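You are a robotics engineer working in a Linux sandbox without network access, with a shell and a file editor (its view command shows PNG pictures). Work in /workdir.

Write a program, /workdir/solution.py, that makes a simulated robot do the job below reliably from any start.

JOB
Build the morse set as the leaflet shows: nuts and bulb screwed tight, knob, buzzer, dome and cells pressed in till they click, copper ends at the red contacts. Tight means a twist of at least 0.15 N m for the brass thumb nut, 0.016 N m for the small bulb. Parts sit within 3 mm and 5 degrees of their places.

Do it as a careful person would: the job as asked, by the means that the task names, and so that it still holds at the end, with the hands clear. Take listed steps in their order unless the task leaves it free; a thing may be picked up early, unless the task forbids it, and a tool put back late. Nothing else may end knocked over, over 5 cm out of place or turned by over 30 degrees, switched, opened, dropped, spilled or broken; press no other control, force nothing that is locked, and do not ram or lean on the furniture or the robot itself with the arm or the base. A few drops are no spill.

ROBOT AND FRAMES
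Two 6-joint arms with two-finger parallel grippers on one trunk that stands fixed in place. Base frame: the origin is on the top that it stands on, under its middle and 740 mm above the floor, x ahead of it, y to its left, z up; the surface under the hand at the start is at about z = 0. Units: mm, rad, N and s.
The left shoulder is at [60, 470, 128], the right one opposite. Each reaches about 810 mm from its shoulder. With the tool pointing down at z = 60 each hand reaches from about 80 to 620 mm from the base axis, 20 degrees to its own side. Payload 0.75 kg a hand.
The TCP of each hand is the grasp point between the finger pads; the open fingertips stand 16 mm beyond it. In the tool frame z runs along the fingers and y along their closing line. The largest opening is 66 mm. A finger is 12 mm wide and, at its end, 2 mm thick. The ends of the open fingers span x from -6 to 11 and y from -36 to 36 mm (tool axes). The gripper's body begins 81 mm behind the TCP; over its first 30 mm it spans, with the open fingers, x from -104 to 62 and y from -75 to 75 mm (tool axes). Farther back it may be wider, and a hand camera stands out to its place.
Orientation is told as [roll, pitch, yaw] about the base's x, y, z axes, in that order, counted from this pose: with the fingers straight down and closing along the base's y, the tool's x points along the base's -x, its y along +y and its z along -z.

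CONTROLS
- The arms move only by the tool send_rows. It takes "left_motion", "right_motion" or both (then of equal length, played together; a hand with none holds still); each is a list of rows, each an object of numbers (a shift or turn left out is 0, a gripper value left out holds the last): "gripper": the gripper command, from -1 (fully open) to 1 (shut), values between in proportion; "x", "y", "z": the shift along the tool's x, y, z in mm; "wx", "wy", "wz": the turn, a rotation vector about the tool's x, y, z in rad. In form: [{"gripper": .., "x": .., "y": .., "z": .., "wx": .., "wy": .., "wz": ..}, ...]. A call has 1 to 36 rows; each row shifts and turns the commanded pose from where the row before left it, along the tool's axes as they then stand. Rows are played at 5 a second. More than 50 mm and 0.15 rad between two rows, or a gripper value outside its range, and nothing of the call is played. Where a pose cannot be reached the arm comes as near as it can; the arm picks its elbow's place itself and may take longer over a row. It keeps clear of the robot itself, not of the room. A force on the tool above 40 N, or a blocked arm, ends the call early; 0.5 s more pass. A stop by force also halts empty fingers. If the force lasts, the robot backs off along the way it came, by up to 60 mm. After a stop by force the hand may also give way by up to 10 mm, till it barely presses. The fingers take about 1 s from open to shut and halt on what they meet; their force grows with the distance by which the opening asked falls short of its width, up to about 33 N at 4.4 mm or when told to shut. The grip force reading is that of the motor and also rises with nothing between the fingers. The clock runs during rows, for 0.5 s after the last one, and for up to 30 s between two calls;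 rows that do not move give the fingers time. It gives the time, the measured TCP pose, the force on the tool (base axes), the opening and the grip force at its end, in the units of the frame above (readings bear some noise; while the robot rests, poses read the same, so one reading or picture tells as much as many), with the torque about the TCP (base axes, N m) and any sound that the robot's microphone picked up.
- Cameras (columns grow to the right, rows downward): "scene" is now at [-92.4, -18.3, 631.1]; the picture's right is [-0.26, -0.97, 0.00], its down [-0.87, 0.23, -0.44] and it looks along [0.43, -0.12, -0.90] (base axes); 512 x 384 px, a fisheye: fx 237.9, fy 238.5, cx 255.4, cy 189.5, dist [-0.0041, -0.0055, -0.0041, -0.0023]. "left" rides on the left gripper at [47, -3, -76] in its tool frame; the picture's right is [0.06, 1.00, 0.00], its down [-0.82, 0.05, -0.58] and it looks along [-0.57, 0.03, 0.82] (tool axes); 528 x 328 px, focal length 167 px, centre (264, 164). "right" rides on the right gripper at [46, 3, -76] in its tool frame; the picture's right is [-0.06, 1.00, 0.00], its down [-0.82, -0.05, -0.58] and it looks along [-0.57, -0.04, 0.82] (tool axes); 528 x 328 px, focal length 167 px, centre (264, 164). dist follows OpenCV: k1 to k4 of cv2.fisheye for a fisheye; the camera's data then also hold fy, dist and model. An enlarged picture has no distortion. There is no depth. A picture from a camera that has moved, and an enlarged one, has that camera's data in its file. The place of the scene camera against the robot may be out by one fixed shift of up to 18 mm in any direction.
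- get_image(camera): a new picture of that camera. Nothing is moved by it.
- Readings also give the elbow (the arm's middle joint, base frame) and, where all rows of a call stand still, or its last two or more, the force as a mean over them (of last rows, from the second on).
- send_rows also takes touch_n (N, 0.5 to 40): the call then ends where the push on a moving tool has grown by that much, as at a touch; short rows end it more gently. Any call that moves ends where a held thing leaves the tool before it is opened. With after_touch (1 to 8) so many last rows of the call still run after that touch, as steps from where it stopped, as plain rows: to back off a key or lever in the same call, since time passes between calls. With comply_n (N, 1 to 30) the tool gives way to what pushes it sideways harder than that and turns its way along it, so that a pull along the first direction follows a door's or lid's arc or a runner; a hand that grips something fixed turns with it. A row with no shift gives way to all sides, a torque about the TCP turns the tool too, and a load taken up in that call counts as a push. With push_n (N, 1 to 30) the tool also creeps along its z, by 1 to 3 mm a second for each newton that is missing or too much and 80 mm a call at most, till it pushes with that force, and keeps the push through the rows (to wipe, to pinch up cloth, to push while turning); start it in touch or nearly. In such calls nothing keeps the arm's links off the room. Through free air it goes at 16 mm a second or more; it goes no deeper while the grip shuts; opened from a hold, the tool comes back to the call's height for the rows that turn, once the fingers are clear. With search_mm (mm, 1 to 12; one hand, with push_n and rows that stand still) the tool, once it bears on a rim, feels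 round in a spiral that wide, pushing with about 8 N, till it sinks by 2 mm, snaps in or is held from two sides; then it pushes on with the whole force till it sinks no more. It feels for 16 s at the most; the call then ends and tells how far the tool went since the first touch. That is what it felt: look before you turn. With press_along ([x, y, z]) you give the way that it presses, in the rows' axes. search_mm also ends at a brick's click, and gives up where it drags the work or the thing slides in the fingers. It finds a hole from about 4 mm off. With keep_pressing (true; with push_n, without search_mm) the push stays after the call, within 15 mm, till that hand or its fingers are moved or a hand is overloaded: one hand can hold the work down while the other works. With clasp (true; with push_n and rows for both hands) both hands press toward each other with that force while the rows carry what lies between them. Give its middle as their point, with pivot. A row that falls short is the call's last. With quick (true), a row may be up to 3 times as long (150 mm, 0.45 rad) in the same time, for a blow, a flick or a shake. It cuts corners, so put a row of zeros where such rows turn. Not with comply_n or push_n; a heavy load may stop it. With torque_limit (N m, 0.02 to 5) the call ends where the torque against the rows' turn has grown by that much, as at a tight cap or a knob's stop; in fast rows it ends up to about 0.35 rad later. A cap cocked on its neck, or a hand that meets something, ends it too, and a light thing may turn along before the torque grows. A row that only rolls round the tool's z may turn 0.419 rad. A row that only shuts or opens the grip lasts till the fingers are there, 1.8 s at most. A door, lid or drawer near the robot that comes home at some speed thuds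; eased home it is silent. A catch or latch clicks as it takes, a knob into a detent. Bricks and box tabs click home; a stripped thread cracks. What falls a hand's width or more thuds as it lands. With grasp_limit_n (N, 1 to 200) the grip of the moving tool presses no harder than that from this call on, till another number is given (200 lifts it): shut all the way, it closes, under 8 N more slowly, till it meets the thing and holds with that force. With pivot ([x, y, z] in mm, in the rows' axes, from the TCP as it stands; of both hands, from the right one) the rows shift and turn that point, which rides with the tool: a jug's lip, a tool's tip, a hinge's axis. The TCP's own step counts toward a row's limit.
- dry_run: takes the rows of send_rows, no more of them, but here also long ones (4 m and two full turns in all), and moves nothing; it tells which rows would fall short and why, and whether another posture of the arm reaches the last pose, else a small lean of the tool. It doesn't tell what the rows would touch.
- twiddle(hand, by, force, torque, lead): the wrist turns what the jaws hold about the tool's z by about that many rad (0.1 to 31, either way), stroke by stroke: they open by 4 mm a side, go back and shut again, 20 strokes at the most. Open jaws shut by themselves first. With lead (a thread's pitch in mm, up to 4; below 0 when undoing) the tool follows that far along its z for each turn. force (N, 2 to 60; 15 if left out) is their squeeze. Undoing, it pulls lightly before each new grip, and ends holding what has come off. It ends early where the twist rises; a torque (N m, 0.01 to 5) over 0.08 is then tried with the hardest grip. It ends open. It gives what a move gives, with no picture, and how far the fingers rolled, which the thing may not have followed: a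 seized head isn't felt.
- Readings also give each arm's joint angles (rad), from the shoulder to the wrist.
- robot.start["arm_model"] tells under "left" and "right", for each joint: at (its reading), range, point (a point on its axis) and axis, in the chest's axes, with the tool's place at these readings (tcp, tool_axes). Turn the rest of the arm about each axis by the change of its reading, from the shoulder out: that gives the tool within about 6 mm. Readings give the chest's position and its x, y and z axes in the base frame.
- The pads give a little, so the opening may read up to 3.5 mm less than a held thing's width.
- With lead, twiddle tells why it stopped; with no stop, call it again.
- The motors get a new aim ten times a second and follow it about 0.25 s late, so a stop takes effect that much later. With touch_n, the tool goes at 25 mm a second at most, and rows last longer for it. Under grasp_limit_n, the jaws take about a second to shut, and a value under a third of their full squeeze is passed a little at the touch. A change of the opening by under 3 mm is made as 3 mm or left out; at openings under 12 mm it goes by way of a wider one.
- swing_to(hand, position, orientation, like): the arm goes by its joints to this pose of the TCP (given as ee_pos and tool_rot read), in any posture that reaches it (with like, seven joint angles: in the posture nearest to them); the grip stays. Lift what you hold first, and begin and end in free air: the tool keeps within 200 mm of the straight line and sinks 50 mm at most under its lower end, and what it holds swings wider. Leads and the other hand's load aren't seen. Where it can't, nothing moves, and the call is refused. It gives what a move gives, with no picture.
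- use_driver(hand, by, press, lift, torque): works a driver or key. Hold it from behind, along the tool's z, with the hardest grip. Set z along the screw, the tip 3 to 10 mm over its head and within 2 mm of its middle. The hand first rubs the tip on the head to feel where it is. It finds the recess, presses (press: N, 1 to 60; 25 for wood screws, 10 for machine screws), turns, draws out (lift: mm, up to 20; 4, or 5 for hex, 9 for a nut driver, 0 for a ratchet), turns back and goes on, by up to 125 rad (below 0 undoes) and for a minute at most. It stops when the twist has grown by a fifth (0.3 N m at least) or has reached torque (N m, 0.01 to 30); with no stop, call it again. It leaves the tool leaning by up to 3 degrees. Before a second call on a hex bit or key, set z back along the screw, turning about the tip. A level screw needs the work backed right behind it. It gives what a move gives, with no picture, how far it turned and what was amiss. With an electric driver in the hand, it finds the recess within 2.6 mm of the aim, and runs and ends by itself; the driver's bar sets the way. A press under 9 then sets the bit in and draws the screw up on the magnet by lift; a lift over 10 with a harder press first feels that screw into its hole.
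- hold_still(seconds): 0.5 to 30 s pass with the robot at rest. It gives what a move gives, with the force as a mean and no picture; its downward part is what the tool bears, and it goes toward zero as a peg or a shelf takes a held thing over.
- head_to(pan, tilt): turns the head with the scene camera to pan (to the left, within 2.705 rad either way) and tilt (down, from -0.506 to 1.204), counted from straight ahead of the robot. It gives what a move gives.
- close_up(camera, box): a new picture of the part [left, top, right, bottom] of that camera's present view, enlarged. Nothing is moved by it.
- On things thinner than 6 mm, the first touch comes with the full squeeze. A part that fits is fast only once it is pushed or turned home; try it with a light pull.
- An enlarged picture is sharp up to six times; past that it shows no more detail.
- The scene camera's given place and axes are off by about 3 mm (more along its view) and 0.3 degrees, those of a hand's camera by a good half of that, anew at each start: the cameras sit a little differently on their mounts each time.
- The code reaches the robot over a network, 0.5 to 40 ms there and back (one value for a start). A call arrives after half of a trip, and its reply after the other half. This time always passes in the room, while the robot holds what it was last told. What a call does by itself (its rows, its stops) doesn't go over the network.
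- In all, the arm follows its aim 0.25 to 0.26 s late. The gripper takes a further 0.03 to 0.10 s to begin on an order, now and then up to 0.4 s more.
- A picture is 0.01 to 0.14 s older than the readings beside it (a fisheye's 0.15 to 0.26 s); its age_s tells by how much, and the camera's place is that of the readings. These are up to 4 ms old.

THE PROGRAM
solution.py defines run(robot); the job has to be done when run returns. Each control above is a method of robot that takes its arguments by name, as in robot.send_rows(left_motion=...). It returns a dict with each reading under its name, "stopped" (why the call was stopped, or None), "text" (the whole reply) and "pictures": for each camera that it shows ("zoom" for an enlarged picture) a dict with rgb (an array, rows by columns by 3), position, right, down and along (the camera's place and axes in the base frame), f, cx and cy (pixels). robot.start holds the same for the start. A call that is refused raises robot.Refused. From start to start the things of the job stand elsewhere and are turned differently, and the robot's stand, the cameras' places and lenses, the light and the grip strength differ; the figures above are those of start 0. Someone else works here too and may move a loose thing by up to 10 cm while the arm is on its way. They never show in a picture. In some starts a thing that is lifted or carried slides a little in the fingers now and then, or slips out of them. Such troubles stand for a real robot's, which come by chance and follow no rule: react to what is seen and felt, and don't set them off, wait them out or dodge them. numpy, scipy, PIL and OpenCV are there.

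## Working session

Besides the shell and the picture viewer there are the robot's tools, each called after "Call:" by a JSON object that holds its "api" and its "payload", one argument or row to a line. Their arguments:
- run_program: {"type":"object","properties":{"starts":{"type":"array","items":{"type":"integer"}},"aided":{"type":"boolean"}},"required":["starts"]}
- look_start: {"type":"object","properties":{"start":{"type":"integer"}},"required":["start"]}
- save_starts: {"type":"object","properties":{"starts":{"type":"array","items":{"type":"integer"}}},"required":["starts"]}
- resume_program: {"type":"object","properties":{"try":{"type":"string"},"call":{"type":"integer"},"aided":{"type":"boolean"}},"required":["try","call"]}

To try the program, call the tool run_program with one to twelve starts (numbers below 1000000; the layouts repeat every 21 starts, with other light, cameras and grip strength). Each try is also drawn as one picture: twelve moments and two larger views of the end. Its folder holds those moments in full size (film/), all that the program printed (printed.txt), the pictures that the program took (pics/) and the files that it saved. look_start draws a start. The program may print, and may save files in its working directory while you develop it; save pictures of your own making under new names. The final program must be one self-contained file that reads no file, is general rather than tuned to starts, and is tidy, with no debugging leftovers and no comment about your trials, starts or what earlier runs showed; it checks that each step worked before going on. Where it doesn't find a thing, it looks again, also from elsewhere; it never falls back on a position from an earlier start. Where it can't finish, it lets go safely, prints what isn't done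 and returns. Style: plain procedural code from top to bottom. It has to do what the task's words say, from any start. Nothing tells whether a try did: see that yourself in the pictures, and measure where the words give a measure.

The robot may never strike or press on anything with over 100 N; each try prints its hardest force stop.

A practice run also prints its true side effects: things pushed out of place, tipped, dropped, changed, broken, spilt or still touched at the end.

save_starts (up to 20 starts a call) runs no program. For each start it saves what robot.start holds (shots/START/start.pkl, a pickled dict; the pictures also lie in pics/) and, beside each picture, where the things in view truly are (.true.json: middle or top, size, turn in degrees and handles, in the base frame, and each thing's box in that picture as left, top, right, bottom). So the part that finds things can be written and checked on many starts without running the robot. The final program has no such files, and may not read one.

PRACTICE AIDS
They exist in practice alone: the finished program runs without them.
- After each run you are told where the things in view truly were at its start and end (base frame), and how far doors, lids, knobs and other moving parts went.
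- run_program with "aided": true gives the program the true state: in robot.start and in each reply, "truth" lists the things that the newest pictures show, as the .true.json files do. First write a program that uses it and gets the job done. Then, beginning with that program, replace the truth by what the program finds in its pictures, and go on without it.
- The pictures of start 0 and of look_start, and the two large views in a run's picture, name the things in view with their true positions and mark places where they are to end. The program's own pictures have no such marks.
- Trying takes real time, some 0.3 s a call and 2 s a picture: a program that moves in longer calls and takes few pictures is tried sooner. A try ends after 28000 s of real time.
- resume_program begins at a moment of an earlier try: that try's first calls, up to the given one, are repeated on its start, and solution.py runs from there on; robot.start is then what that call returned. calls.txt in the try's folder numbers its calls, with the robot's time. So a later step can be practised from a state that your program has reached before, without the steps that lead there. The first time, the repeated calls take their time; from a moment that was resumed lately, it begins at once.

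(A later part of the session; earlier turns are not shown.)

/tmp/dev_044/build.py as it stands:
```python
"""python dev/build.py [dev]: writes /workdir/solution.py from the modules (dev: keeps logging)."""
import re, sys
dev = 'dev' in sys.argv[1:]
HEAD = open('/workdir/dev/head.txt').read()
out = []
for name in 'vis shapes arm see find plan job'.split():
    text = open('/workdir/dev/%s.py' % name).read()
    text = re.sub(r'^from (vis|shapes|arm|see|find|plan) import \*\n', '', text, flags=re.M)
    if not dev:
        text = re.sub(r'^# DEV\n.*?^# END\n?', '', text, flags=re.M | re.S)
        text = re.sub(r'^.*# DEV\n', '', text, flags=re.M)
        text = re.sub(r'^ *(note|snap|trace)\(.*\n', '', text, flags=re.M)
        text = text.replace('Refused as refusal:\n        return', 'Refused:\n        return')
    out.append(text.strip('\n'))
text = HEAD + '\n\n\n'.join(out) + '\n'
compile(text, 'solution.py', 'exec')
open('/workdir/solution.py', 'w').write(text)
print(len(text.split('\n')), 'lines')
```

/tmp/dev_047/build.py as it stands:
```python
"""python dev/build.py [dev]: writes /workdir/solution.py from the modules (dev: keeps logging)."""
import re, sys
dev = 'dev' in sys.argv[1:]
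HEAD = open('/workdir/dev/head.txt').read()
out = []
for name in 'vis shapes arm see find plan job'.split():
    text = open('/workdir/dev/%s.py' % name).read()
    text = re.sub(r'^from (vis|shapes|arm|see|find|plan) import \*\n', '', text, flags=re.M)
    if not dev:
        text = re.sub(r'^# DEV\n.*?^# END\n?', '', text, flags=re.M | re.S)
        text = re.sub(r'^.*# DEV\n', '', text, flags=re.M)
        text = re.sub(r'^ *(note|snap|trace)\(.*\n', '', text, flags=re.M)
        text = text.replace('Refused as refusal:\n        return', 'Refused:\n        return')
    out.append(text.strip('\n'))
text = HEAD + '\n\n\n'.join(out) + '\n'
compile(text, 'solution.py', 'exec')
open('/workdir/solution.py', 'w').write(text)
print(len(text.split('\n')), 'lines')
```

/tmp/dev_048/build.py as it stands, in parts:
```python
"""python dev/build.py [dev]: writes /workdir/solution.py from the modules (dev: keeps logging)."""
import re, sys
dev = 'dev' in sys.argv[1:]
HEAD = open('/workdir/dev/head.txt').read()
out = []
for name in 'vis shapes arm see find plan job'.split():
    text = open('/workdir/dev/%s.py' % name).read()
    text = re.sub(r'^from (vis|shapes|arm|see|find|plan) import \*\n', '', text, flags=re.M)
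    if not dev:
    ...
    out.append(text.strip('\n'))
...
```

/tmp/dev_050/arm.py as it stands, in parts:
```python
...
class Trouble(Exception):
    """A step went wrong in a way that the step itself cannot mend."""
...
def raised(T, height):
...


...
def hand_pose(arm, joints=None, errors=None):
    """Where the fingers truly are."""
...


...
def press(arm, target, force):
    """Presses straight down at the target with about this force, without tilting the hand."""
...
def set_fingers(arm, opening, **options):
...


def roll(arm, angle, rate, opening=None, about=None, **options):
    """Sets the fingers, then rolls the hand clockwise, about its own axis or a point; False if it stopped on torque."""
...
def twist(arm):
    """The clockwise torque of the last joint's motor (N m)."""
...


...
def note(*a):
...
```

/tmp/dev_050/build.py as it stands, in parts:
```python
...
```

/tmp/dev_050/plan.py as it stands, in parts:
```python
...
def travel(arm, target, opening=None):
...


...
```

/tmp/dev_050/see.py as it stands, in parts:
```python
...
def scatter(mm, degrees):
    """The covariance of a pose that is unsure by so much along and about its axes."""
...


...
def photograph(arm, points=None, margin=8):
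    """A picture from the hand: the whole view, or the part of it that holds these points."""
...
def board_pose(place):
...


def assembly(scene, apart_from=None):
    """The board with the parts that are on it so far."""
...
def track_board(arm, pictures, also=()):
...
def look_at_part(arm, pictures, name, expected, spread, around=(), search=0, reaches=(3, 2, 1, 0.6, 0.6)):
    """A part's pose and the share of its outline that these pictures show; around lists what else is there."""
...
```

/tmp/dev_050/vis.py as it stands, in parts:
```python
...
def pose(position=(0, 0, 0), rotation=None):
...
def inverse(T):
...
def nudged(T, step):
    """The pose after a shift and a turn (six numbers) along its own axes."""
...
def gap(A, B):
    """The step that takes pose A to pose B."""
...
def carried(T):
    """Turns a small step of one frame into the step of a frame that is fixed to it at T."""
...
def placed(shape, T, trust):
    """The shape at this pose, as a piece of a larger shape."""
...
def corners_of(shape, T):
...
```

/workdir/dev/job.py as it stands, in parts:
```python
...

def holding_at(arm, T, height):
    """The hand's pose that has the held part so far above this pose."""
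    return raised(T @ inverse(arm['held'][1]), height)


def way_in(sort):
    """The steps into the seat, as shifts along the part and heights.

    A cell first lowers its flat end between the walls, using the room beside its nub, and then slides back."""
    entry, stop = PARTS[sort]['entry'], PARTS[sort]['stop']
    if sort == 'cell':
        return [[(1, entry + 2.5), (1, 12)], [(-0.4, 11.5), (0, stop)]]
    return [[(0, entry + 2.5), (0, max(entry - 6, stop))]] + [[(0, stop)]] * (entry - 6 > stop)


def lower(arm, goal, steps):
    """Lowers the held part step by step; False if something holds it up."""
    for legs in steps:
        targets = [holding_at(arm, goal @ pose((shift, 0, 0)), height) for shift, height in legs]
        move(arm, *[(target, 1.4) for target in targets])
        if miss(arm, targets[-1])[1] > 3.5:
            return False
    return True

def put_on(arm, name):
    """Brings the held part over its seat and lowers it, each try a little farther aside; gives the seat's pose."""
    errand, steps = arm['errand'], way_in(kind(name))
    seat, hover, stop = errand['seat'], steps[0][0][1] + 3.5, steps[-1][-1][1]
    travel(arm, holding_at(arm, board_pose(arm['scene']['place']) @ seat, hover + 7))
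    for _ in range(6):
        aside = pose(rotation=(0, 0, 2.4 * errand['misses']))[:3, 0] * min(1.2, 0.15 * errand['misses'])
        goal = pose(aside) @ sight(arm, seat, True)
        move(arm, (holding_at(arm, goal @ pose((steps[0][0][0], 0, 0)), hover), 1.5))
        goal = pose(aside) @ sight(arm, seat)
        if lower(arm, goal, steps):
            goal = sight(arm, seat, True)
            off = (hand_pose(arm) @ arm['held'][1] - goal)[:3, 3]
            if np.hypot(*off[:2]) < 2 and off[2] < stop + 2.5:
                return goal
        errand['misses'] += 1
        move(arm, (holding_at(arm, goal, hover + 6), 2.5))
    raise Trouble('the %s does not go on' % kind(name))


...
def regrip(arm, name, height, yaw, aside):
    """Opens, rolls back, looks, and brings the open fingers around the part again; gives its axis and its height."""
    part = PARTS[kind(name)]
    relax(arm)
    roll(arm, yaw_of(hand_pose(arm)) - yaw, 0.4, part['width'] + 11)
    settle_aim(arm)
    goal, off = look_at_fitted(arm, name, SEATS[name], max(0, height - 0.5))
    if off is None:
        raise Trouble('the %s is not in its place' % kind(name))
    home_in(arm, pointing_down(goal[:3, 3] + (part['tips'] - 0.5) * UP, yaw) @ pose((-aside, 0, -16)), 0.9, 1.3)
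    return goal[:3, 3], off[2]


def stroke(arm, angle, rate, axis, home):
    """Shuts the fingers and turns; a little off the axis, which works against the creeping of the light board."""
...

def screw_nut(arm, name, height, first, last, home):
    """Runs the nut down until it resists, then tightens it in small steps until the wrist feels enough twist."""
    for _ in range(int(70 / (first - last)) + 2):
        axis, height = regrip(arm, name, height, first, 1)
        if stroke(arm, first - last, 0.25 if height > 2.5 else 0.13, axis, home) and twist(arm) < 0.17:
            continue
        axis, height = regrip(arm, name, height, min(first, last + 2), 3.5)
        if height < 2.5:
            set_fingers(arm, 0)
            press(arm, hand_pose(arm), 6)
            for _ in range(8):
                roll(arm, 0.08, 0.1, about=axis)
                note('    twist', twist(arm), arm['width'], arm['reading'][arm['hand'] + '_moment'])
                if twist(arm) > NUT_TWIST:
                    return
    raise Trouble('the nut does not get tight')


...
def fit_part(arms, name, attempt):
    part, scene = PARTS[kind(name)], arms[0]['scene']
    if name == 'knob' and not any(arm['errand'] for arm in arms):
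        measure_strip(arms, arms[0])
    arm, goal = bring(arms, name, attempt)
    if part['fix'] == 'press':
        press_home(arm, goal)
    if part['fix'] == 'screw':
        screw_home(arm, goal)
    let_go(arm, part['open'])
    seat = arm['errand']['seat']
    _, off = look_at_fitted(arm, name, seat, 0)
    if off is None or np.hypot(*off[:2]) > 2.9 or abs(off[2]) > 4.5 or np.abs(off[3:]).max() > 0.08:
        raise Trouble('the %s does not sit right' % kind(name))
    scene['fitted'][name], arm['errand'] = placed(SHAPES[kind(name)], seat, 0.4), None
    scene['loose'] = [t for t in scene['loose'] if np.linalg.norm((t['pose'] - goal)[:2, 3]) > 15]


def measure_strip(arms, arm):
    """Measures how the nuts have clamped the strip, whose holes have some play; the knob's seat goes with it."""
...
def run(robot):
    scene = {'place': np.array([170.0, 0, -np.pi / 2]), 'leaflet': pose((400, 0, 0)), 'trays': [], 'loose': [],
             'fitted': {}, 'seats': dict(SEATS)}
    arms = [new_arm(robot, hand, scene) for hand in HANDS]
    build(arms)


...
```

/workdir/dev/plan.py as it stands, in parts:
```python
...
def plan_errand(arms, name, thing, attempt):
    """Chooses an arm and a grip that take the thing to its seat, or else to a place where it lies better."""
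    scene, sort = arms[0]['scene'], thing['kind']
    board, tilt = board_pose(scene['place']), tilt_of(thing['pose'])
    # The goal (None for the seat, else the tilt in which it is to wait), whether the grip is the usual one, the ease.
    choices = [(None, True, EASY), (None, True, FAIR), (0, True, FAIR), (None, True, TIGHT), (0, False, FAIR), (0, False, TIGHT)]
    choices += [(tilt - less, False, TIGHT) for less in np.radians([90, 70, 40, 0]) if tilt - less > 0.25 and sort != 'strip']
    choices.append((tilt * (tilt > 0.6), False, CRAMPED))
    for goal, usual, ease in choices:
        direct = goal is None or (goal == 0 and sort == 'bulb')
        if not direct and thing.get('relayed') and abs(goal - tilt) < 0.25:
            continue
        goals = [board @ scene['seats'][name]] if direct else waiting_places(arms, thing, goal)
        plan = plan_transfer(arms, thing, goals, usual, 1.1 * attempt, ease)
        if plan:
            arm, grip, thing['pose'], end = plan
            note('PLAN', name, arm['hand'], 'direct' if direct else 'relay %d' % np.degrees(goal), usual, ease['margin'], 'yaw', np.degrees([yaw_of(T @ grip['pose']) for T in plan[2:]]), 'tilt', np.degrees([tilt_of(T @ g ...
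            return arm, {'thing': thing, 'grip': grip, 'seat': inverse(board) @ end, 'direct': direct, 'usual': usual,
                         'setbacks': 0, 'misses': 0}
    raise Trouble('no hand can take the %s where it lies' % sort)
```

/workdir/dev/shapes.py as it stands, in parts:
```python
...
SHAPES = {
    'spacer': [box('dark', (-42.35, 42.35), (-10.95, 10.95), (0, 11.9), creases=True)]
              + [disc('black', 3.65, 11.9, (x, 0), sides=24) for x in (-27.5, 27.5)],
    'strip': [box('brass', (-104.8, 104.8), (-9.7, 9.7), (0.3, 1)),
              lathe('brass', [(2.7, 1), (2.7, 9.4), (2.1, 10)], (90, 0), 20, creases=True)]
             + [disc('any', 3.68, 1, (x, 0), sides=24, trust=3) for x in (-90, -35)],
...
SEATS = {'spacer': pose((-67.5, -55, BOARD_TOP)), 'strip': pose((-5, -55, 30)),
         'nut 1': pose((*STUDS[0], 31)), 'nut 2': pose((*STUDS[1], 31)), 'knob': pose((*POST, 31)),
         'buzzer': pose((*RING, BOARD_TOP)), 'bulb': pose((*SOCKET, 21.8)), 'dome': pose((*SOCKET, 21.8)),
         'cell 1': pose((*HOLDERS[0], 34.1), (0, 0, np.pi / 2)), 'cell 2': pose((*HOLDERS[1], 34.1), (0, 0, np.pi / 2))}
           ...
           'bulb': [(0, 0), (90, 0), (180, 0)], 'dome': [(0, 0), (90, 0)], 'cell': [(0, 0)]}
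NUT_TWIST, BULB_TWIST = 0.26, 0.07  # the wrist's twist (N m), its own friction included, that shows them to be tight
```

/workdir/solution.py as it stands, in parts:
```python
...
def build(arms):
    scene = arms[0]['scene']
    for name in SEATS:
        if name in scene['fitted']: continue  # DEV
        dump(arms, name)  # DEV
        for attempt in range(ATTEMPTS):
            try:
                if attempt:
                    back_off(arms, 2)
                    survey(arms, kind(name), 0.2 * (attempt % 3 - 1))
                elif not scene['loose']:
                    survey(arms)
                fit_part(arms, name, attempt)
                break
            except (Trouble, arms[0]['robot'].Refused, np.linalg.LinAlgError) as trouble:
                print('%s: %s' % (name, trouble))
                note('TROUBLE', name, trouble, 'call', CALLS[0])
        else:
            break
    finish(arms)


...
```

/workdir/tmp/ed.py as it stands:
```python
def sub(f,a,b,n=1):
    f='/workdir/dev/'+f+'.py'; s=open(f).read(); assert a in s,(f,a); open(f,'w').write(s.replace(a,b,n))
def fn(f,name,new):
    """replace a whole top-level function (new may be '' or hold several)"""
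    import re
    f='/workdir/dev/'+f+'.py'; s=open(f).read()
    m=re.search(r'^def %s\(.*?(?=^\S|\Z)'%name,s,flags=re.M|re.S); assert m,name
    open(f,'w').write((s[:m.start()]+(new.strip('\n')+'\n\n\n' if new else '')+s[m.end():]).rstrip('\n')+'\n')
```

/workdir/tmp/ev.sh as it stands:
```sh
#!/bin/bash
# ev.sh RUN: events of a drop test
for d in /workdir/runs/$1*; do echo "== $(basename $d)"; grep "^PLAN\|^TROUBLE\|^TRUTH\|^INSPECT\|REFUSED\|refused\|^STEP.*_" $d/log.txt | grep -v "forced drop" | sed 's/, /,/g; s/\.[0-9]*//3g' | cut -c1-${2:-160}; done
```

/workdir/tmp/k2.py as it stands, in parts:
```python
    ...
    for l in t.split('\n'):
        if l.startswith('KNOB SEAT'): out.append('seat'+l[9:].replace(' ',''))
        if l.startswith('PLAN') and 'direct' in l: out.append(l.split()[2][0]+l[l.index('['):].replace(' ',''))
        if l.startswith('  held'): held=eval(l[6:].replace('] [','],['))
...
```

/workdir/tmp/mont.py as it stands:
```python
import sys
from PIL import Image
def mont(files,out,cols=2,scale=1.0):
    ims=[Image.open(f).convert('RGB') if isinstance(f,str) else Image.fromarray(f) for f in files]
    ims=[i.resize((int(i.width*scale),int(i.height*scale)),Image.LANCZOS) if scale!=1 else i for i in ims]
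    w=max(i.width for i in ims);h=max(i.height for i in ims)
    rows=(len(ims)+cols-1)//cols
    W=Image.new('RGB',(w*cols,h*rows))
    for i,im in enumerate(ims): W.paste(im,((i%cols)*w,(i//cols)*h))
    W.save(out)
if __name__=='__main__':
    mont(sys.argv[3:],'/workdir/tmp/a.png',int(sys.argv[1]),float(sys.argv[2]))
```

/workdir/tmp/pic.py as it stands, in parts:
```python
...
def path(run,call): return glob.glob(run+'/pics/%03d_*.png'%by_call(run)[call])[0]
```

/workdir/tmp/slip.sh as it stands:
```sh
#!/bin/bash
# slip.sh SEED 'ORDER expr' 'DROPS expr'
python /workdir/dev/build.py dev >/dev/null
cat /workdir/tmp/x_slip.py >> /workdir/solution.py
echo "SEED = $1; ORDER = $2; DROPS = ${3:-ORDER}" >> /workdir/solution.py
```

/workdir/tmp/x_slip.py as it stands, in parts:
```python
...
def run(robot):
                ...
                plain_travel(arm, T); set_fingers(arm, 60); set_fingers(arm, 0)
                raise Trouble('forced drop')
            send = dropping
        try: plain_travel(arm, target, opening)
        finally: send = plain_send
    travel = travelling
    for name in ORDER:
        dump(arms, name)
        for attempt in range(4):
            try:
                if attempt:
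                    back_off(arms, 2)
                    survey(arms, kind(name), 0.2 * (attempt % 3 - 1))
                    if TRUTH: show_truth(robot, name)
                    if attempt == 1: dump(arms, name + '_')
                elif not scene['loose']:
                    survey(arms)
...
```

```bash
cd /workdir && awk '/PLAN nut 2 left direct True 18 yaw \[116/,/STEP knob/' runs/051_start28/log.txt | grep "fitted\|snap.*nut\|^nut\|stroke\|TROUBLE" | awk '/^nut/{s=$2} /snap/{n=$2} /fitted/{printf "%s:%s(%s%s%s) ", n, s, $2,$3,$4} /stroke t/{printf "[%s %s] ", $3, substr($4,1,1)} /TROUBLE/{print "T"}'; echo; cat tmp/sn.py | head; for s in 22 23 26 27 31; do awk '/STEP nut 1/,/STEP knob/' runs/051_start$s/log.txt | grep "fitted\|stroke\|    twist\|STEP" | awk '/fitted/{gsub(/[\[,]/,"");printf "(%.1f,%.1f,%.1f)", $2,$3,$4} /stroke t/{printf "%d%s ", $3*100, $4=="True"?"":"!"} /^    twist/{printf " T%d", $2*100} /STEP/{print ""}'; done
```

```text
121:2([1.93,-0.81,6.11,) [0.054 T] 123:2([1.52,-0.38,4.97,) [0.082 T] 125:2([1.3,-0.97,4.91,) [0.081 T] 127:2([1.67,-0.82,4.82,) [0.087 T] 129:2([2.06,-0.72,4.65,) [0.065 T] 131:2([2.22,-0.79,4.49,) [0.027 T] 133:2([1.81,-0.56,3.37,) [0.064 T] 135:2([1.77,-0.4,2.62,) [0.043 T] 137:2([1.99,-0.71,2.91,) [0.048 T] 139:2([1.28,-0.63,1.7,) [0.019 F] 141:2([-0.71,-0.62,0.58,) 143:2([1.12,-0.75,1.14,) [0.033 F] 145:2([-0.47,-0.63,0.57,) 147:2([0.39,-0.15,0.17,) [0.031 F] 149:2([-0.24,-0.62,0.59,) 151:2([0.96,-0.28,0.74,) [0.024 F] 153:2([-0.29,-0.64,0.56,) 155:2([0.8,-0.34,0.65,) [0.016 F] 157:2([-0.33,-0.62,0.51,) 159:2([1.13,-0.35,1.21,) [0.033 F] 161:2([-0.48,-0.74,0.77,) 163:2([0.88,-0.47,0.41,) [0.033 F] 165:2([-0.26,-0.62,0.51,) 167:2([0.76,-0.54,0.74,) [0.034 F] 169:2([-0.58,-0.63,0.54,) 171:2([0.71,-0.62,0.76,) [0.037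 F] 173:2([-0.38,-0.64,0.54,) 175:2([0.75,-0.6,0.87,) [0.008 F] 177:2([-0.48,-0.67,0.75,) 179:2([0.92,-0.67,0.92,) [0.008 F] 181:2([-0.68,-0.66,0.67,) 183:2([0.76,-0.66,0.9,) [0.002 F] 185:2([-0.35,-0.68,0.66,) T
190:2([-1.24,-0.16,1.03,) 192:2([1.24,-0.45,1.44,) [0.023 F] 194:2([-0.22,-0.58,0.55,) 196:2([1.0,-0.73,0.86,) [0.016 F] 198:2([-0.31,-0.57,0.5,) 200:2([-0.07,0.35,0.29,) 
import sys,glob
sys.path.insert(0,'/workdir/tmp')
from mont import mont
d=glob.glob('/workdir/runs/%03d_*'%int(sys.argv[1]))[0]
ids=[]
for a in sys.argv[4:]:
    ids+=list(range(int(a.split('-')[0]),int(a.split('-')[1])+1)) if '-' in a else [int(a)]
mont([d+'/snap/%03d.jpg'%i for i in ids],'/workdir/tmp/a.png',int(sys.argv[2]),float(sys.argv[3]))

(0.6,-0.6,6.5)10 (0.7,-0.3,5.9)6 (0.9,-0.7,5.5)10 (0.5,-0.8,4.6)7 (0.5,-0.4,3.9)7 (0.8,-0.2,3.7)9 (0.7,-0.5,3.0)4 (0.4,-0.3,2.0)1 (0.7,-0.4,1.8)9 (0.7,-0.9,1.4)3! (-0.2,-0.5,0.6) T31(-0.2,0.6,0.9)
(1.4,-0.4,6.9)9 (0.7,-1.0,5.9)7 (0.9,-0.8,5.3)8 (1.4,-0.5,5.4)6 (2.0,-0.8,5.5)7 (0.8,-0.8,3.7)11 (0.7,-0.4,2.9)7 (1.8,-0.8,3.9)7 (0.7,-0.8,2.1)11 (1.7,-0.5,2.5)2! (-0.7,-0.9,0.9) T22 T24 T28(0.2,0.2,0.1)

(0.9,-0.1,6.9)8 (0.4,-0.1,5.2)1 (0.5,-0.4,5.0)5 (0.4,-0.3,4.2)1 (0.7,-0.1,3.8)7 (0.7,-0.1,3.4)5 (0.4,-0.4,2.6)10 (0.6,-0.2,2.1)4 (0.8,-0.2,1.8)9 (0.5,-0.5,1.1)3! (-0.1,-0.7,1.0) T22 T28(-0.2,0.1,0.2)
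(-1.5,0.0,8.8)(0.8,-0.6,6.6)3 (0.5,-0.5,5.4)5 (1.1,-0.7,5.6)8 (0.8,-0.8,5.2)6 (0.8,-0.4,3.7)8 (1.2,-0.8,3.9)7 (0.8,-0.7,3.2)9 (0.8,-0.4,2.1)9 (1.1,-0.7,2.3)4 (0.7,-0.8,1.6)1! (-0.3,-0.7,0.8) T18 T27(-0.1,0.2,0.3)

(1.1,-1.1,6.9)1 (1.1,-0.8,6.2)6 (0.6,-0.1,4.8)10 (0.9,-0.8,4.6)6 (0.7,-0.0,3.7)8 (0.9,-1.1,3.7)8 (1.0,-0.1,3.1)10 (1.0,-0.5,2.5)11 (1.0,-1.3,2.0)9 (1.0,-0.4,1.2)1! (0.1,-1.2,0.9) T24 T26(-0.6,0.4,0.3)
(2.2,-1.2,8.1)6 (1.4,-1.4,6.5)4 (1.4,-1.3,5.9)9 (1.6,-1.1,5.1)1 (2.2,-0.9,5.4)5 (2.4,-1.3,5.6)10 (1.6,-1.2,3.7)5 (2.1,-1.2,4.1)9 (1.5,-1.4,2.8)4 (1.5,-1.0,1.9)1! (-0.0,-1.0,0.8) T16 T26(-0.6,-0.0,0.1)

(0.5,-0.3,5.9)8 (0.5,-0.3,5.3)7 (0.9,-0.5,5.2)5 (0.5,-0.3,4.1)6 (0.6,-0.2,3.6)5 (0.9,-0.8,3.6)10 (0.6,-0.5,2.6)8 (0.7,-0.5,2.1)10 (0.8,-0.6,1.7)6 (0.8,-0.7,1.1)4! (-0.1,-0.6,0.3) T28(-0.1,0.2,0.4)
(1.1,-0.5,5.8)7 (1.1,-0.1,5.0)9 (1.4,-0.6,5.1)11 (1.9,-0.7,5.2)7 (1.4,-0.4,3.7)6 (1.7,-1.1,4.0)11 (2.1,-0.8,3.7)8 (1.4,-0.4,2.0)8 (2.3,-1.1,2.8)2 (1.8,-0.9,1.8)0! (-0.2,-0.7,0.5) T24 T29(-0.1,0.1,0.1)

(0.2,-1.0,5.8)7 (0.2,0.3,5.0)6 (0.1,-0.7,4.3)4 (0.1,-0.5,3.6)8 (0.2,-0.3,3.1)0 (0.3,-0.4,2.8)5 (0.6,-0.8,2.8)6 (0.5,-1.0,2.0)3 (0.8,-1.3,1.9)9 (1.0,-1.4,1.5)2! (-0.2,-0.5,-0.1) T21 T16 T21 T13 T17 T24 T15 T23(0.6,-1.1,0.7)1! (-0.1,-0.5,0.1) T17 T13 T23 T20 T13 T23 T25 T19(0.6,-1.3,0.9)1! (-0.3,-0.4,-0.1) T10 T20 T23 T18 T14 T22 T31(-0.3,1.5,3.2)
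(0.7,-0.7,5.5)7 (0.8,-0.6,4.8)8 (0.6,-0.6,4.2)7 (0.8,-0.9,4.2)8 (0.8,-0.6,3.4)7 (1.2,-1.3,3.6)8 (0.8,-0.9,2.5)10 (1.0,-0.7,1.8)2 (1.2,-1.4,2.0)4 (1.2,-1.3,1.5)2! (-0.6,-0.5,-0.0) T16 T15 T26(-0.1,0.2,-0.2)
```

```bash
cd /workdir && python - <<'EOF'
import sys; sys.path.insert(0,'tmp')
from ed import *
fn('job', 'screw_nut', '''
def tighten(arm, axis, enough):
    """Turns the nut in small steps until the wrist feels enough twist; gives the most that it felt."""
    set_fingers(arm, 0)
    press(arm, hand_pose(arm), 6)
    most = 0
    for _ in range(8):
        if most < enough:
            roll(arm, 0.08, 0.1, about=axis)
            most = max(most, twist(arm))
            note('    twist', twist(arm), arm['width'], arm['reading'][arm['hand'] + '_moment'], arm['reading'][arm['hand'] + '_grip_force'])
    return most


def screw_nut(arm, name, height, first, last, home):
    """Runs the nut down until it resists, then tightens it. Where the fingers keep slipping, less margin has to do."""
    enough = NUT_TWIST + 0.06
    for _ in range(int(70 / (first - last)) + 2):
        axis, height = regrip(arm, name, height, first, 1)
        if stroke(arm, first - last, 0.25 if height > 2.5 else 0.13, axis, home) and twist(arm) < 0.17:
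            continue
        axis, height = regrip(arm, name, height, min(first, last + 2), 3.5)
        felt = tighten(arm, axis, enough) if height < 2.5 else 0
        if felt >= enough:
            return
        if felt > NUT_TWIST:
            enough = max(enough - 0.02, NUT_TWIST)
    raise Trouble('the nut does not get tight')
''')
sub('shapes', "NUT_TWIST, BULB_TWIST = 0.26, 0.07  # the wrist's twist (N m), its own friction included, that shows them to be tight",
 "NUT_TWIST, BULB_TWIST = 0.2, 0.07  # the least twist of the wrist (N m), its own friction included, that shows them to be tight")
fn('job', 'measure_strip', '')
fn('job', 'holding_at', '''
def holding_at(arm, T, height):
    """The hand's pose that has the held part so far above this pose."""
    return raised(T @ inverse(arm['held'][1]), height)


def sight_pin(arm):
    """Looks past the held knob at the strip, whose holes have some play, and moves the knob's seat onto its pin."""
    scene, errand, seat = arm['scene'], arm['errand'], SEATS['strip']
    pin = board_pose(scene['place']) @ errand['seat']
    travel(arm, holding_at(arm, pin, 25) @ pose((-16, 0, 0)))
    pictures = [photograph(arm), photograph(arm, corners_of(SHAPES['knob'], pin), 14)]
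    board = track_board(arm, pictures)
    about_studs = carried(inverse(SEATS['spacer']) @ seat)
    spread = about_studs @ scatter((0.6, 0.6, 0.3), (0.1, 0.2, 1.0)) @ about_studs.T
    around = [(assembly(scene, 'strip'), board), (SHAPES['knob'], hand_pose(arm) @ arm['held'][1])]
    T, share = look_at_part(arm, pictures, 'strip', board @ seat, spread, around)
    if share > 0.55:
        seat = nudged(seat, gap(board @ seat, T) * (1, 1, 0, 0, 0, 1))
        scene['fitted']['strip'] = placed(SHAPES['strip'], seat, 1.0)
        errand['seat'][:2, 3] = (seat @ inverse(SEATS['strip']) @ SEATS['knob'])[:2, 3]
        note('KNOB SEAT', errand['seat'][:3, 3])
''')
sub('job', """    seat, hover, stop = errand['seat'], steps[0][0][1] + 3.5, steps[-1][-1][1]
""", """    if name == 'knob':
        sight_pin(arm)
    seat, hover, stop = errand['seat'], steps[0][0][1] + 3.5, steps[-1][-1][1]
""")
sub('job', """    if name == 'knob' and not any(arm['errand'] for arm in arms):
        measure_strip(arms, arms[0])
""", "")
sub('job', """'loose': [],
             'fitted': {}, 'seats': dict(SEATS)}""", "'loose': [], 'fitted': {}}")
sub('plan', "scene['seats'][name]", "SEATS[name]")
EOF
cat tmp/res.sh; grep "STEP knob\|STEP buzzer" runs/051_start{26,32,28,22}/log.txt
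```

```text
#!/bin/bash
# res.sh RUNDIR_PREFIX STEP: dev build that resumes from the dump before STEP
d=$(ls -d /workdir/runs/$1*|head -1)
python /workdir/dev/build.py dev >/dev/null
cat >> /workdir/solution.py <<EOT
def run(robot):
    build(load(robot,'$d/$2.pkl'))
EOT
grep "STEP" $d/log.txt | tr -d ' ' | grep "STEP$2"
runs/051_start26/log.txt:STEP knob call 328 time 521.0 9.2
runs/051_start26/log.txt:STEP buzzer call 647 time 966.3 1025.7
runs/051_start32/log.txt:STEP knob call 393 time 642.8 221.2
runs/051_start32/log.txt:STEP buzzer call 465 time 694.2 753.3
runs/051_start28/log.txt:STEP knob call 840 time 1182.5 1092.3
runs/051_start28/log.txt:STEP buzzer call 906 time 1237.4 1288.9
runs/051_start22/log.txt:STEP knob call 349 time 561.4 151.2
runs/051_start22/log.txt:STEP buzzer call 429 time 614.4 690.3
```

```bash
cd /workdir && tmp/res.sh 051_start26 knob && sed -i "s/^        if name in scene\['fitted'\]: continue  # DEV/        if name != 'knob': continue/" solution.py
```

```text
STEPknobcall328time521.09.2
```

Call:
{"api": "resume_program", "payload": {
  "try": "051_start26",
  "call": 328
}}

```text
start 26: the program ran to its end; ended at 658 s after 84 calls; force stops 0; side effects: none; picture: runs/052_start26/film.png
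truly, at the start (base frame, mm): morse board middle [179.0, -48.0, 20.0], turned -84.0 degrees; spacer block middle [237.0, 202.0, 10.0], turned 3.0 degrees; brass strip middle [165.0, 273.0, 21.0], turned 3.0 degrees; brass thumb nut middle [157.0, 197.0, 11.0], turned 93.0 degrees; brass thumb nut middle [111.0, 195.0, 11.0], turned 93.0 degrees; round cell middle [224.0, -258.0, 17.0], turned -93.0 degrees; round cell middle [220.0, -328.0, 17.0], turned 87.0 degrees; key knob middle [66.0, 192.0, 15.0], turned 93.0 degrees; buzzer middle [149.0, -249.0, 14.0], turned 87.0 degrees; lamp dome middle [145.0, -329.0, 23.0], turned 87.0 degrees; orange t-shirt middle [289.0, 547.0, 31.0], its own corners (two of the hem, then the upper outer ends) [[321.0, 558.0, 9.0], [295.0, 565.0, 1.0], [231.0, 633.0, 1.0], [316.0, 447.0, 2.0]], the middle of its top edge [245.0, 530.0, 2.0], 21% lying open; morse set leaflet middle [422.0, -126.0, 133.0], turned -87.0 degrees; buzzer parts tray middle [172.0, -290.0, 7.0], turned -93.0 degrees; magnifying glass middle [630.0, 560.0, 9.0], turned -65.0 degrees; tape measure middle [650.0, -530.0, 33.0], turned -70.0 degrees; disc board middle [590.0, -375.0, 670.0], turned 90.0 degrees
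truly, at the end (base frame, mm): morse board middle [181.0, -34.0, 20.0], turned -93.0 degrees; spacer block middle [130.0, 36.0, 24.0], turned -93.0 degrees; brass strip middle [126.0, -26.0, 35.0], turned -94.0 degrees; brass thumb nut middle [131.0, 64.0, 39.0], turned 170.0 degrees; brass thumb nut middle [128.0, 9.0, 39.0], turned 170.0 degrees; round cell middle [224.0, -258.0, 17.0], turned -93.0 degrees; round cell middle [220.0, -328.0, 17.0], turned 87.0 degrees; key knob middle [121.0, -116.0, 42.0], turned -3.0 degrees; buzzer middle [149.0, -249.0, 14.0], turned 87.0 degrees; lamp dome middle [145.0, -329.0, 23.0], turned 87.0 degrees; orange t-shirt middle [289.0, 547.0, 31.0], its own corners (two of the hem, then the upper outer ends) [[321.0, 558.0, 9.0], [295.0, 565.0, 1.0], [231.0, 633.0, 1.0], [316.0, 447.0, 2.0]], the middle of its top edge [245.0, 530.0, 2.0], 21% lying open; buzzer parts tray middle [172.0, -290.0, 7.0], turned -93.0 degrees; key parts tray middle [167.0, 233.0, 10.0], turned -87.0 degrees; morse set leaflet middle [422.0, -126.0, 133.0], turned -87.0 degrees; tape measure middle [650.0, -530.0, 33.0], turned -70.0 degrees; magnifying glass middle [630.0, 560.0, 9.0], turned -65.0 degrees
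Not done: buzzer, bulb, dome, cell 1, cell 2
```

```bash
cd /workdir && d=$(ls -d runs/052*) && sed -i "s/if l.startswith('KNOB SEAT')/if l.startswith('KNOB SEAT') or 0/; s/l\[l.index('\['):\].replace(' ','')/l[l.index('['):l.index(']')+1].replace(' ','')/" tmp/k2.py; python tmp/k2.py '052*' knob buzzer; grep -A2 "^strip" $d/log.txt; n=$(grep "snap.*strip" $d/log.txt | awk '{print $2}'); python tmp/sn.py 52 2 0.8 $((n-1)) $n
```

```text
start26 r[-3.96,-63.96] seat[84.61,-56.48,31.0] (-0.3,1.1,4 t0) (-0.1,-0.5,0 t0) IN(-0.5,0.5,1.9 t0) fit(-0.2,0.1,1.3)
strip 0.931 [-0.39, -0.74, -0.09, -0.0, 0.03, -0.48] sd [0.13, 0.2, 0.25, 0.1, 0.14, 0.13]
      snap 11 strip
KNOB SEAT [84.61, -56.48, 31.0]
```

View /workdir/tmp/a.png

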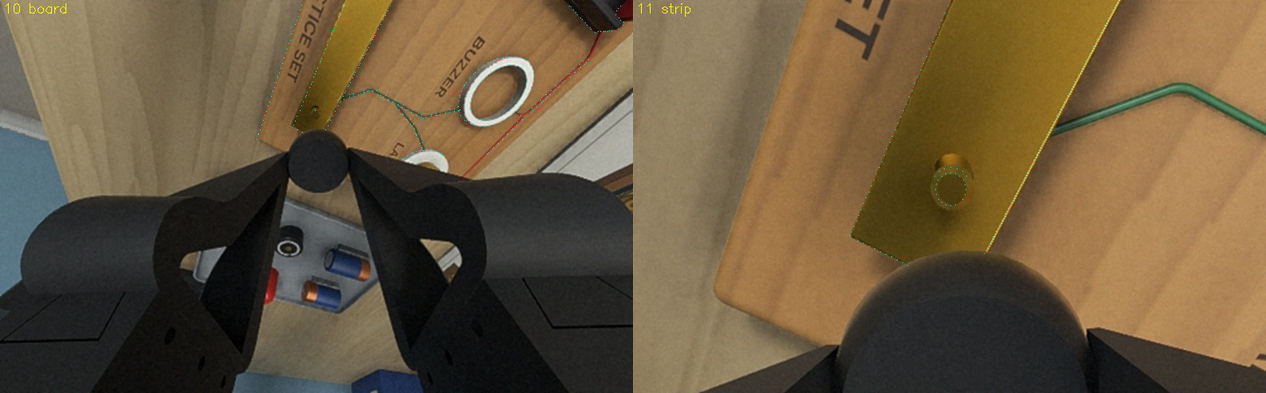

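```bash
cd /workdir; sed -i 's/for attempt in range(4):/for attempt in range(5):/' tmp/x_slip.py; tmp/slip.sh 11 "['spacer','strip','nut 1','knob']" && echo "TUMBLE = True" >> solution.py
```

```text
(no output)
```

Call:
{"api": "run_program", "payload": {
  "starts": [3,7,12,14],
  "aided": true
}}

```text
start 3: the program ran to its end; ended at 320 s after 169 calls; force stops 0; side effects: none; picture: runs/053_start3/film.png
truly, at the start (base frame, mm): morse board middle [158.0, -11.0, 20.0], turned -85.0 degrees; spacer block middle [236.0, 201.0, 10.0], turned 1.0 degrees; brass strip middle [167.0, 275.0, 21.0], turned 1.0 degrees; brass thumb nut middle [156.0, 199.0, 11.0], turned 91.0 degrees; brass thumb nut middle [110.0, 198.0, 11.0], turned 91.0 degrees; round cell middle [227.0, -265.0, 17.0], turned -95.0 degrees; round cell middle [220.0, -335.0, 17.0], turned 85.0 degrees; key knob middle [65.0, 197.0, 15.0], turned 91.0 degrees; buzzer middle [152.0, -253.0, 14.0], turned 85.0 degrees; lamp dome middle [145.0, -333.0, 23.0], turned 85.0 degrees; morse set leaflet middle [448.0, -119.0, 133.0], turned -80.0 degrees; buzzer parts tray middle [174.0, -295.0, 7.0], turned -95.0 degrees; key parts tray middle [167.0, 235.0, 10.0], turned -89.0 degrees; tape measure middle [650.0, -530.0, 33.0], turned -70.0 degrees
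truly, at the end (base frame, mm): morse board middle [158.0, -11.0, 20.0], turned -85.0 degrees; spacer block middle [224.0, 137.0, 6.0], turned -1.0 degrees; brass strip middle [167.0, 274.0, 21.0], turned 1.0 degrees; brass thumb nut middle [156.0, 198.0, 11.0], turned 91.0 degrees; brass thumb nut middle [110.0, 197.0, 11.0], turned 91.0 degrees; round cell middle [227.0, -265.0, 17.0], turned -95.0 degrees; round cell middle [220.0, -335.0, 17.0], turned 85.0 degrees; key knob middle [65.0, 197.0, 15.0], turned 91.0 degrees; buzzer middle [152.0, -253.0, 14.0], turned 85.0 degrees; small bulb middle [104.0, -289.0, 19.0], turned 85.0 degrees; lamp dome middle [145.0, -333.0, 23.0], turned 85.0 degrees; orange t-shirt middle [289.0, 547.0, 31.0], its own corners (two of the hem, then the upper outer ends) [[321.0, 558.0, 9.0], [295.0, 565.0, 1.0], [231.0, 633.0, 1.0], [316.0, 447.0, 2.0]], the middle of its top edge [245.0, 530.0, 2.0], 21% lying open; buzzer parts tray middle [174.0, -295.0, 7.0], turned -95.0 degrees; key parts tray middle [167.0, 234.0, 10.0], turned -89.0 degrees; tape measure middle [650.0, -530.0, 33.0], turned -70.0 degrees; morse set leaflet middle [448.0, -119.0, 133.0], turned -80.0 degrees
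FAILED spacer
Not done: spacer, strip, nut 1, nut 2, knob, buzzer, bulb, dome, cell 1, cell 2

start 7: the program ran to its end; ended at 1020 s after 474 calls; force stops 0; side effects: none; picture: runs/053_start7/film.png
truly, at the start (base frame, mm): morse board middle [182.0, -27.0, 20.0], turned -84.0 degrees; spacer block middle [241.0, 198.0, 10.0], turned 1.0 degrees; brass strip middle [171.0, 271.0, 21.0], turned 1.0 degrees; brass thumb nut middle [161.0, 195.0, 11.0], turned 91.0 degrees; brass thumb nut middle [115.0, 194.0, 11.0], turned 91.0 degrees; round cell middle [219.0, -256.0, 17.0], turned -87.0 degrees; round cell middle [223.0, -326.0, 17.0], turned 93.0 degrees; key knob middle [70.0, 193.0, 15.0], turned 91.0 degrees; buzzer middle [144.0, -255.0, 14.0], turned 93.0 degrees; lamp dome middle [148.0, -335.0, 23.0], turned 93.0 degrees; morse set leaflet middle [427.0, -142.0, 133.0], turned -98.0 degrees; key parts tray middle [172.0, 231.0, 10.0], turned -89.0 degrees; buzzer parts tray middle [171.0, -293.0, 7.0], turned -87.0 degrees; tape measure middle [650.0, -530.0, 33.0], turned -70.0 degrees; offcut bin middle [620.0, -680.0, 63.0], turned -90.0 degrees
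truly, at the end (base frame, mm): morse board middle [182.0, -27.0, 20.0], turned -84.0 degrees; spacer block middle [120.0, 35.0, 24.0], turned 96.0 degrees; brass strip middle [53.0, 357.0, 13.0], turned -71.0 degrees; brass thumb nut middle [161.0, 195.0, 11.0], turned 91.0 degrees; brass thumb nut middle [115.0, 194.0, 11.0], turned 91.0 degrees; round cell middle [219.0, -256.0, 17.0], turned -87.0 degrees; round cell middle [223.0, -326.0, 17.0], turned 93.0 degrees; key knob middle [70.0, 193.0, 15.0], turned 91.0 degrees; buzzer middle [144.0, -255.0, 14.0], turned 93.0 degrees; small bulb middle [101.0, -297.0, 19.0], turned 93.0 degrees; lamp dome middle [148.0, -335.0, 23.0], turned 93.0 degrees; orange t-shirt middle [289.0, 547.0, 31.0], its own corners (two of the hem, then the upper outer ends) [[321.0, 558.0, 9.0], [295.0, 565.0, 1.0], [231.0, 633.0, 1.0], [316.0, 447.0, 2.0]], the middle of its top edge [245.0, 530.0, 2.0], 21% lying open; buzzer parts tray middle [171.0, -293.0, 7.0], turned -87.0 degrees; key parts tray middle [172.0, 231.0, 10.0], turned -89.0 degrees; morse set leaflet middle [427.0, -142.0, 133.0], turned -98.0 degrees; tape measure middle [650.0, -530.0, 33.0], turned -70.0 degrees
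FAILED strip
Not done: strip, nut 1, nut 2, knob, buzzer, bulb, dome, cell 1, cell 2

start 12: the program ran to its end; ended at 777 s after 420 calls; force stops 0; side effects: none; picture: runs/053_start12/film.png
truly, at the start (base frame, mm): morse board middle [170.0, -7.0, 20.0], turned -94.0 degrees; spacer block middle [233.0, 190.0, 10.0], turned 0.0 degrees; brass strip middle [165.0, 265.0, 21.0], turned 0.0 degrees; brass thumb nut middle [153.0, 189.0, 11.0], turned 90.0 degrees; brass thumb nut middle [107.0, 189.0, 11.0], turned 90.0 degrees; round cell middle [224.0, -256.0, 17.0], turned -93.0 degrees; round cell middle [220.0, -326.0, 17.0], turned 87.0 degrees; key knob middle [62.0, 189.0, 15.0], turned 90.0 degrees; buzzer middle [150.0, -247.0, 14.0], turned 87.0 degrees; lamp dome middle [145.0, -327.0, 23.0], turned 87.0 degrees; morse set leaflet middle [440.0, 36.0, 133.0], turned -95.0 degrees; buzzer parts tray middle [172.0, -288.0, 7.0], turned -93.0 degrees; key parts tray middle [165.0, 225.0, 10.0], turned -90.0 degrees
truly, at the end (base frame, mm): morse board middle [170.0, -7.0, 20.0], turned -94.0 degrees; spacer block middle [120.0, 64.0, 24.0], turned 87.0 degrees; brass strip middle [107.0, 1.0, 38.0], turned -94.0 degrees; brass thumb nut middle [153.0, 189.0, 11.0], turned 90.0 degrees; brass thumb nut middle [107.0, 189.0, 11.0], turned 90.0 degrees; round cell middle [224.0, -256.0, 17.0], turned -93.0 degrees; round cell middle [220.0, -326.0, 17.0], turned 87.0 degrees; key knob middle [62.0, 189.0, 15.0], turned 90.0 degrees; buzzer middle [150.0, -247.0, 14.0], turned 87.0 degrees; lamp dome middle [145.0, -327.0, 23.0], turned 87.0 degrees; orange t-shirt middle [289.0, 547.0, 31.0], its own corners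 (two of the hem, then the upper outer ends) [[321.0, 558.0, 9.0], [295.0, 565.0, 1.0], [231.0, 633.0, 1.0], [316.0, 447.0, 2.0]], the middle of its top edge [245.0, 530.0, 2.0], 21% lying open; buzzer parts tray middle [172.0, -288.0, 7.0], turned -93.0 degrees; key parts tray middle [165.0, 225.0, 10.0], turned -90.0 degrees; magnifying glass middle [630.0, 560.0, 9.0], turned -65.0 degrees; tape measure middle [650.0, -530.0, 33.0], turned -70.0 degrees; offcut bin middle [620.0, -680.0, 63.0], turned -90.0 degrees
FAILED strip
Not done: strip, nut 1, nut 2, knob, buzzer, bulb, dome, cell 1, cell 2

start 14: the program ran to its end; ended at 587 s after 308 calls; force stops 0; side effects: none; picture: runs/053_start14/film.png
truly, at the start (base frame, mm): morse board middle [178.0, -43.0, 20.0], turned -85.0 degrees; spacer block middle [233.0, 190.0, 10.0], turned 0.0 degrees; brass strip middle [165.0, 265.0, 21.0], turned 0.0 degrees; brass thumb nut middle [153.0, 189.0, 11.0], turned 90.0 degrees; brass thumb nut middle [107.0, 189.0, 11.0], turned 90.0 degrees; round cell middle [219.0, -267.0, 17.0], turned -90.0 degrees; round cell middle [219.0, -337.0, 17.0], turned 90.0 degrees; key knob middle [62.0, 189.0, 15.0], turned 90.0 degrees; buzzer middle [144.0, -262.0, 14.0], turned 90.0 degrees; lamp dome middle [144.0, -342.0, 23.0], turned 90.0 degrees; orange t-shirt middle [289.0, 547.0, 31.0], its own corners (two of the hem, then the upper outer ends) [[321.0, 558.0, 9.0], [295.0, 565.0, 1.0], [231.0, 633.0, 1.0], [316.0, 447.0, 2.0]], the middle of its top edge [245.0, 530.0, 2.0], 21% lying open; buzzer parts tray middle [169.0, -302.0, 7.0], turned -90.0 degrees; magnifying glass middle [630.0, 560.0, 9.0], turned -65.0 degrees; morse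 set leaflet middle [440.0, -83.0, 133.0], turned -93.0 degrees; key parts tray middle [165.0, 225.0, 10.0], turned -90.0 degrees
truly, at the end (base frame, mm): morse board middle [178.0, -43.0, 20.0], turned -85.0 degrees; spacer block middle [116.0, 18.0, 24.0], turned 95.0 degrees; brass strip middle [138.0, 211.0, 12.0], turned 62.0 degrees; brass thumb nut middle [153.0, 189.0, 11.0], turned 90.0 degrees; brass thumb nut middle [107.0, 189.0, 11.0], turned 90.0 degrees; round cell middle [219.0, -267.0, 17.0], turned -90.0 degrees; round cell middle [219.0, -337.0, 17.0], turned 90.0 degrees; key knob middle [62.0, 189.0, 15.0], turned 90.0 degrees; buzzer middle [144.0, -262.0, 14.0], turned 90.0 degrees; small bulb middle [99.0, -302.0, 19.0], turned 90.0 degrees; lamp dome middle [144.0, -342.0, 23.0], turned 90.0 degrees; orange t-shirt middle [289.0, 547.0, 31.0], its own corners (two of the hem, then the upper outer ends) [[321.0, 558.0, 9.0], [295.0, 565.0, 1.0], [231.0, 633.0, 1.0], [316.0, 447.0, 2.0]], the middle of its top edge [245.0, 530.0, 2.0], 21% lying open; buzzer parts tray middle [169.0, -302.0, 7.0], turned -90.0 degrees; key parts tray middle [165.0, 225.0, 10.0], turned -90.0 degrees; tape measure middle [650.0, -530.0, 33.0], turned -70.0 degrees; magnifying glass middle [630.0, 560.0, 9.0], turned -65.0 degrees
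FAILED strip
Not done: strip, nut 1, nut 2, knob, buzzer, bulb, dome, cell 1, cell 2
```

```bash
cd /workdir && tmp/ev.sh 053 120 | grep -v "^STEP" | sed 's/ yaw \[[^]]*\]//; s/direct True/D/; s/ tilt \[0,0\]//'
```

```text
== 053_start12
PLAN spacer left D 18 grip [0,0,6] 20
TRUTH spacer [124.0,63.0,29] yaw -17 tilt 90
INSPECT spacer 0.596 [120.34,65,28] [163,0,90]
PLAN spacer right relay 50 False 2 tilt [0,40] grip [-25,3,6] 11
INSPECT spacer 0.97 [150.32,-15,27] [24,-0,32]
PLAN spacer right relay 0 False 2 tilt [32,0] grip [0,0,9] 20
INSPECT spacer 0.959 [150.95,-16,23] [-62,0,0]
PLAN spacer left D 18 grip [0,0,6] 20
PLAN strip left D 18 grip [-6,0,-4] 18
TROUBLE strip stopped in row 10 (left hand): the held thing left the tool; the commanded pose is now the measured one ca
TRUTH strip [164.0,263.0,21] yaw 1 tilt 0
INSPECT strip 0.749 [156.83,266,20] [2,-1,11]
PLAN strip left relay 0 False 6 tilt [11,0] grip [25,0,0] 18
TROUBLE strip stopped in row 6 (left hand): the held thing left the tool; the commanded pose is now the measured one cal
TRUTH strip [165.0,267.0,21] yaw 3 tilt 0
INSPECT strip 0.658 [157.85,271,19] [3,-0,0]
PLAN strip left D 6 grip [-6,0,-4] 18
TROUBLE strip stopped in row 15 (left hand): the held thing left the tool; the commanded pose is now the measured one ca
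TRUTH strip [149.0,262.0,22] yaw 5 tilt 10
INSPECT strip 0.692 [143.21,266,22] [6,0,-11]
PLAN strip left D 6 tilt [11,0] grip [-6,0,-4] 18
TROUBLE strip stopped in row 14 (left hand): the held thing left the tool; the commanded pose is now the measured one ca
TRUTH strip [107.0,1.0,38] yaw -94 tilt 90
INSPECT strip 0.042 [119.61,15,32] [-94,0,-11]
TROUBLE strip no strip is in sight call 413
== 053_start14
PLAN spacer left D 18 grip [0,0,6] 20
TRUTH spacer [100.0,112.0,6] yaw 25 tilt 0
INSPECT spacer 0.93 [102.09,112,5] [23,0,0]
PLAN spacer left relay 0 False 6 grip [0,0,9] 20
INSPECT spacer 0.932 [166.48,-56,23] [-54,0,0]
PLAN spacer left D 18 grip [0,0,6] 20
PLAN strip left D 18 grip [-6,0,-4] 18
TRUTH strip [137.0,210.0,12] yaw 61 tilt 152
INSPECT strip 0.833 [146.1,206,18] [60,1,32]
PLAN strip left relay 0 False 6 tilt [3,30] grip [90,0,5] 4
TROUBLE strip the strip is not in the fingers call 201
TRUTH strip [137.0,210.0,12] yaw 61 tilt 153
INSPECT strip 0.819 [146.45,206,18] [60,1,31]
PLAN strip left relay 0 False 6 tilt [2,30] grip [90,0,5] 4
TROUBLE strip the strip is not in the fingers call 232
TRUTH strip [137.0,210.0,12] yaw 61 tilt 153
INSPECT strip 0.827 [146.33,206,18] [60,1,32]
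PLAN strip left relay 0 False 6 tilt [2,30] grip [90,0,5] 4
TROUBLE strip the strip is not in the fingers call 263
TRUTH strip [137.0,210.0,12] yaw 61 tilt 153
INSPECT strip 0.821 [146.27,206,18] [61,0,31]
PLAN strip left relay 0 False 6 tilt [2,30] grip [90,0,5] 4
TROUBLE strip the strip is not in the fingers call 295
== 053_start3
PLAN spacer left D 6 grip [0,0,6] 20
TRUTH spacer [224.0,137.0,6] yaw -1 tilt 180
INSPECT spacer 0.495 [223.69,135,5] [-1,0,0]
PLAN spacer left relay 0 False 2 grip [-25,0,9] 20
TROUBLE spacer the spacer is not where it was call 80
TRUTH spacer [224.0,137.0,6] yaw -1 tilt 180
INSPECT spacer 0.492 [223.38,135,5] [-1,0,0]
PLAN spacer left relay 0 False 2 grip [-25,0,9] 20
TROUBLE spacer the spacer is not where it was call 103
TRUTH spacer [224.0,137.0,6] yaw -1 tilt 180
INSPECT spacer 0.525 [223.46,135,5] [-1,0,0]
PLAN spacer left relay 0 False 2 grip [-25,0,9] 20
TROUBLE spacer the fingers do not get down around the spacer call 134
TRUTH spacer [224.0,137.0,6] yaw -1 tilt 180
INSPECT spacer 0.505 [223.29,135,5] [-1,0,0]
PLAN spacer left relay 0 False 2 grip [-25,0,9] 20
TROUBLE spacer the spacer is not where it was call 161
== 053_start7
PLAN spacer left D 18 grip [0,0,6] 20
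TRUTH spacer [116.0,26.0,24] yaw 5 tilt 180
INSPECT spacer 0.933 [117.62,27,23] [5,0,0]
PLAN spacer left relay 0 False 6 grip [-25,0,9] 20
INSPECT spacer 0.895 [170.72,-40,23] [-53,0,0]
PLAN spacer left D 18 grip [0,0,6] 20
PLAN strip left D 18 grip [-6,0,-4] 18
TRUTH strip [131.0,225.0,13] yaw -10 tilt 2
INSPECT strip 0.642 [132.2,225,14] [-9,2,3]
PLAN strip left relay 0 False 6 tilt [4,0] grip [90,0,5] 4
INSPECT strip 0.007 [134.56,265,20] [-0,-0,0]
INSPECT strip 0.271 [53.84,358,13] [-70,-4,-1]
TROUBLE strip no strip is in sight call 262
TRUTH strip [53.0,357.0,13] yaw -71 tilt 5
INSPECT strip 0.271 [54.1,358,13] [109,4,1]
TROUBLE strip no strip is in sight call 327
TRUTH strip [53.0,357.0,13] yaw -71 tilt 5
INSPECT strip 0.249 [77.93,288,15] [108,3,-11]
INSPECT strip 0.274 [53.91,358,13] [109,4,1]
TROUBLE strip no strip is in sight call 397
TRUTH strip [53.0,357.0,13] yaw -71 tilt 5
INSPECT strip 0.267 [85.21,271,16] [-70,-2,1]
INSPECT strip 0.285 [73.61,302,17] [111,-4,-1]
TROUBLE strip no strip is in sight call 467
```

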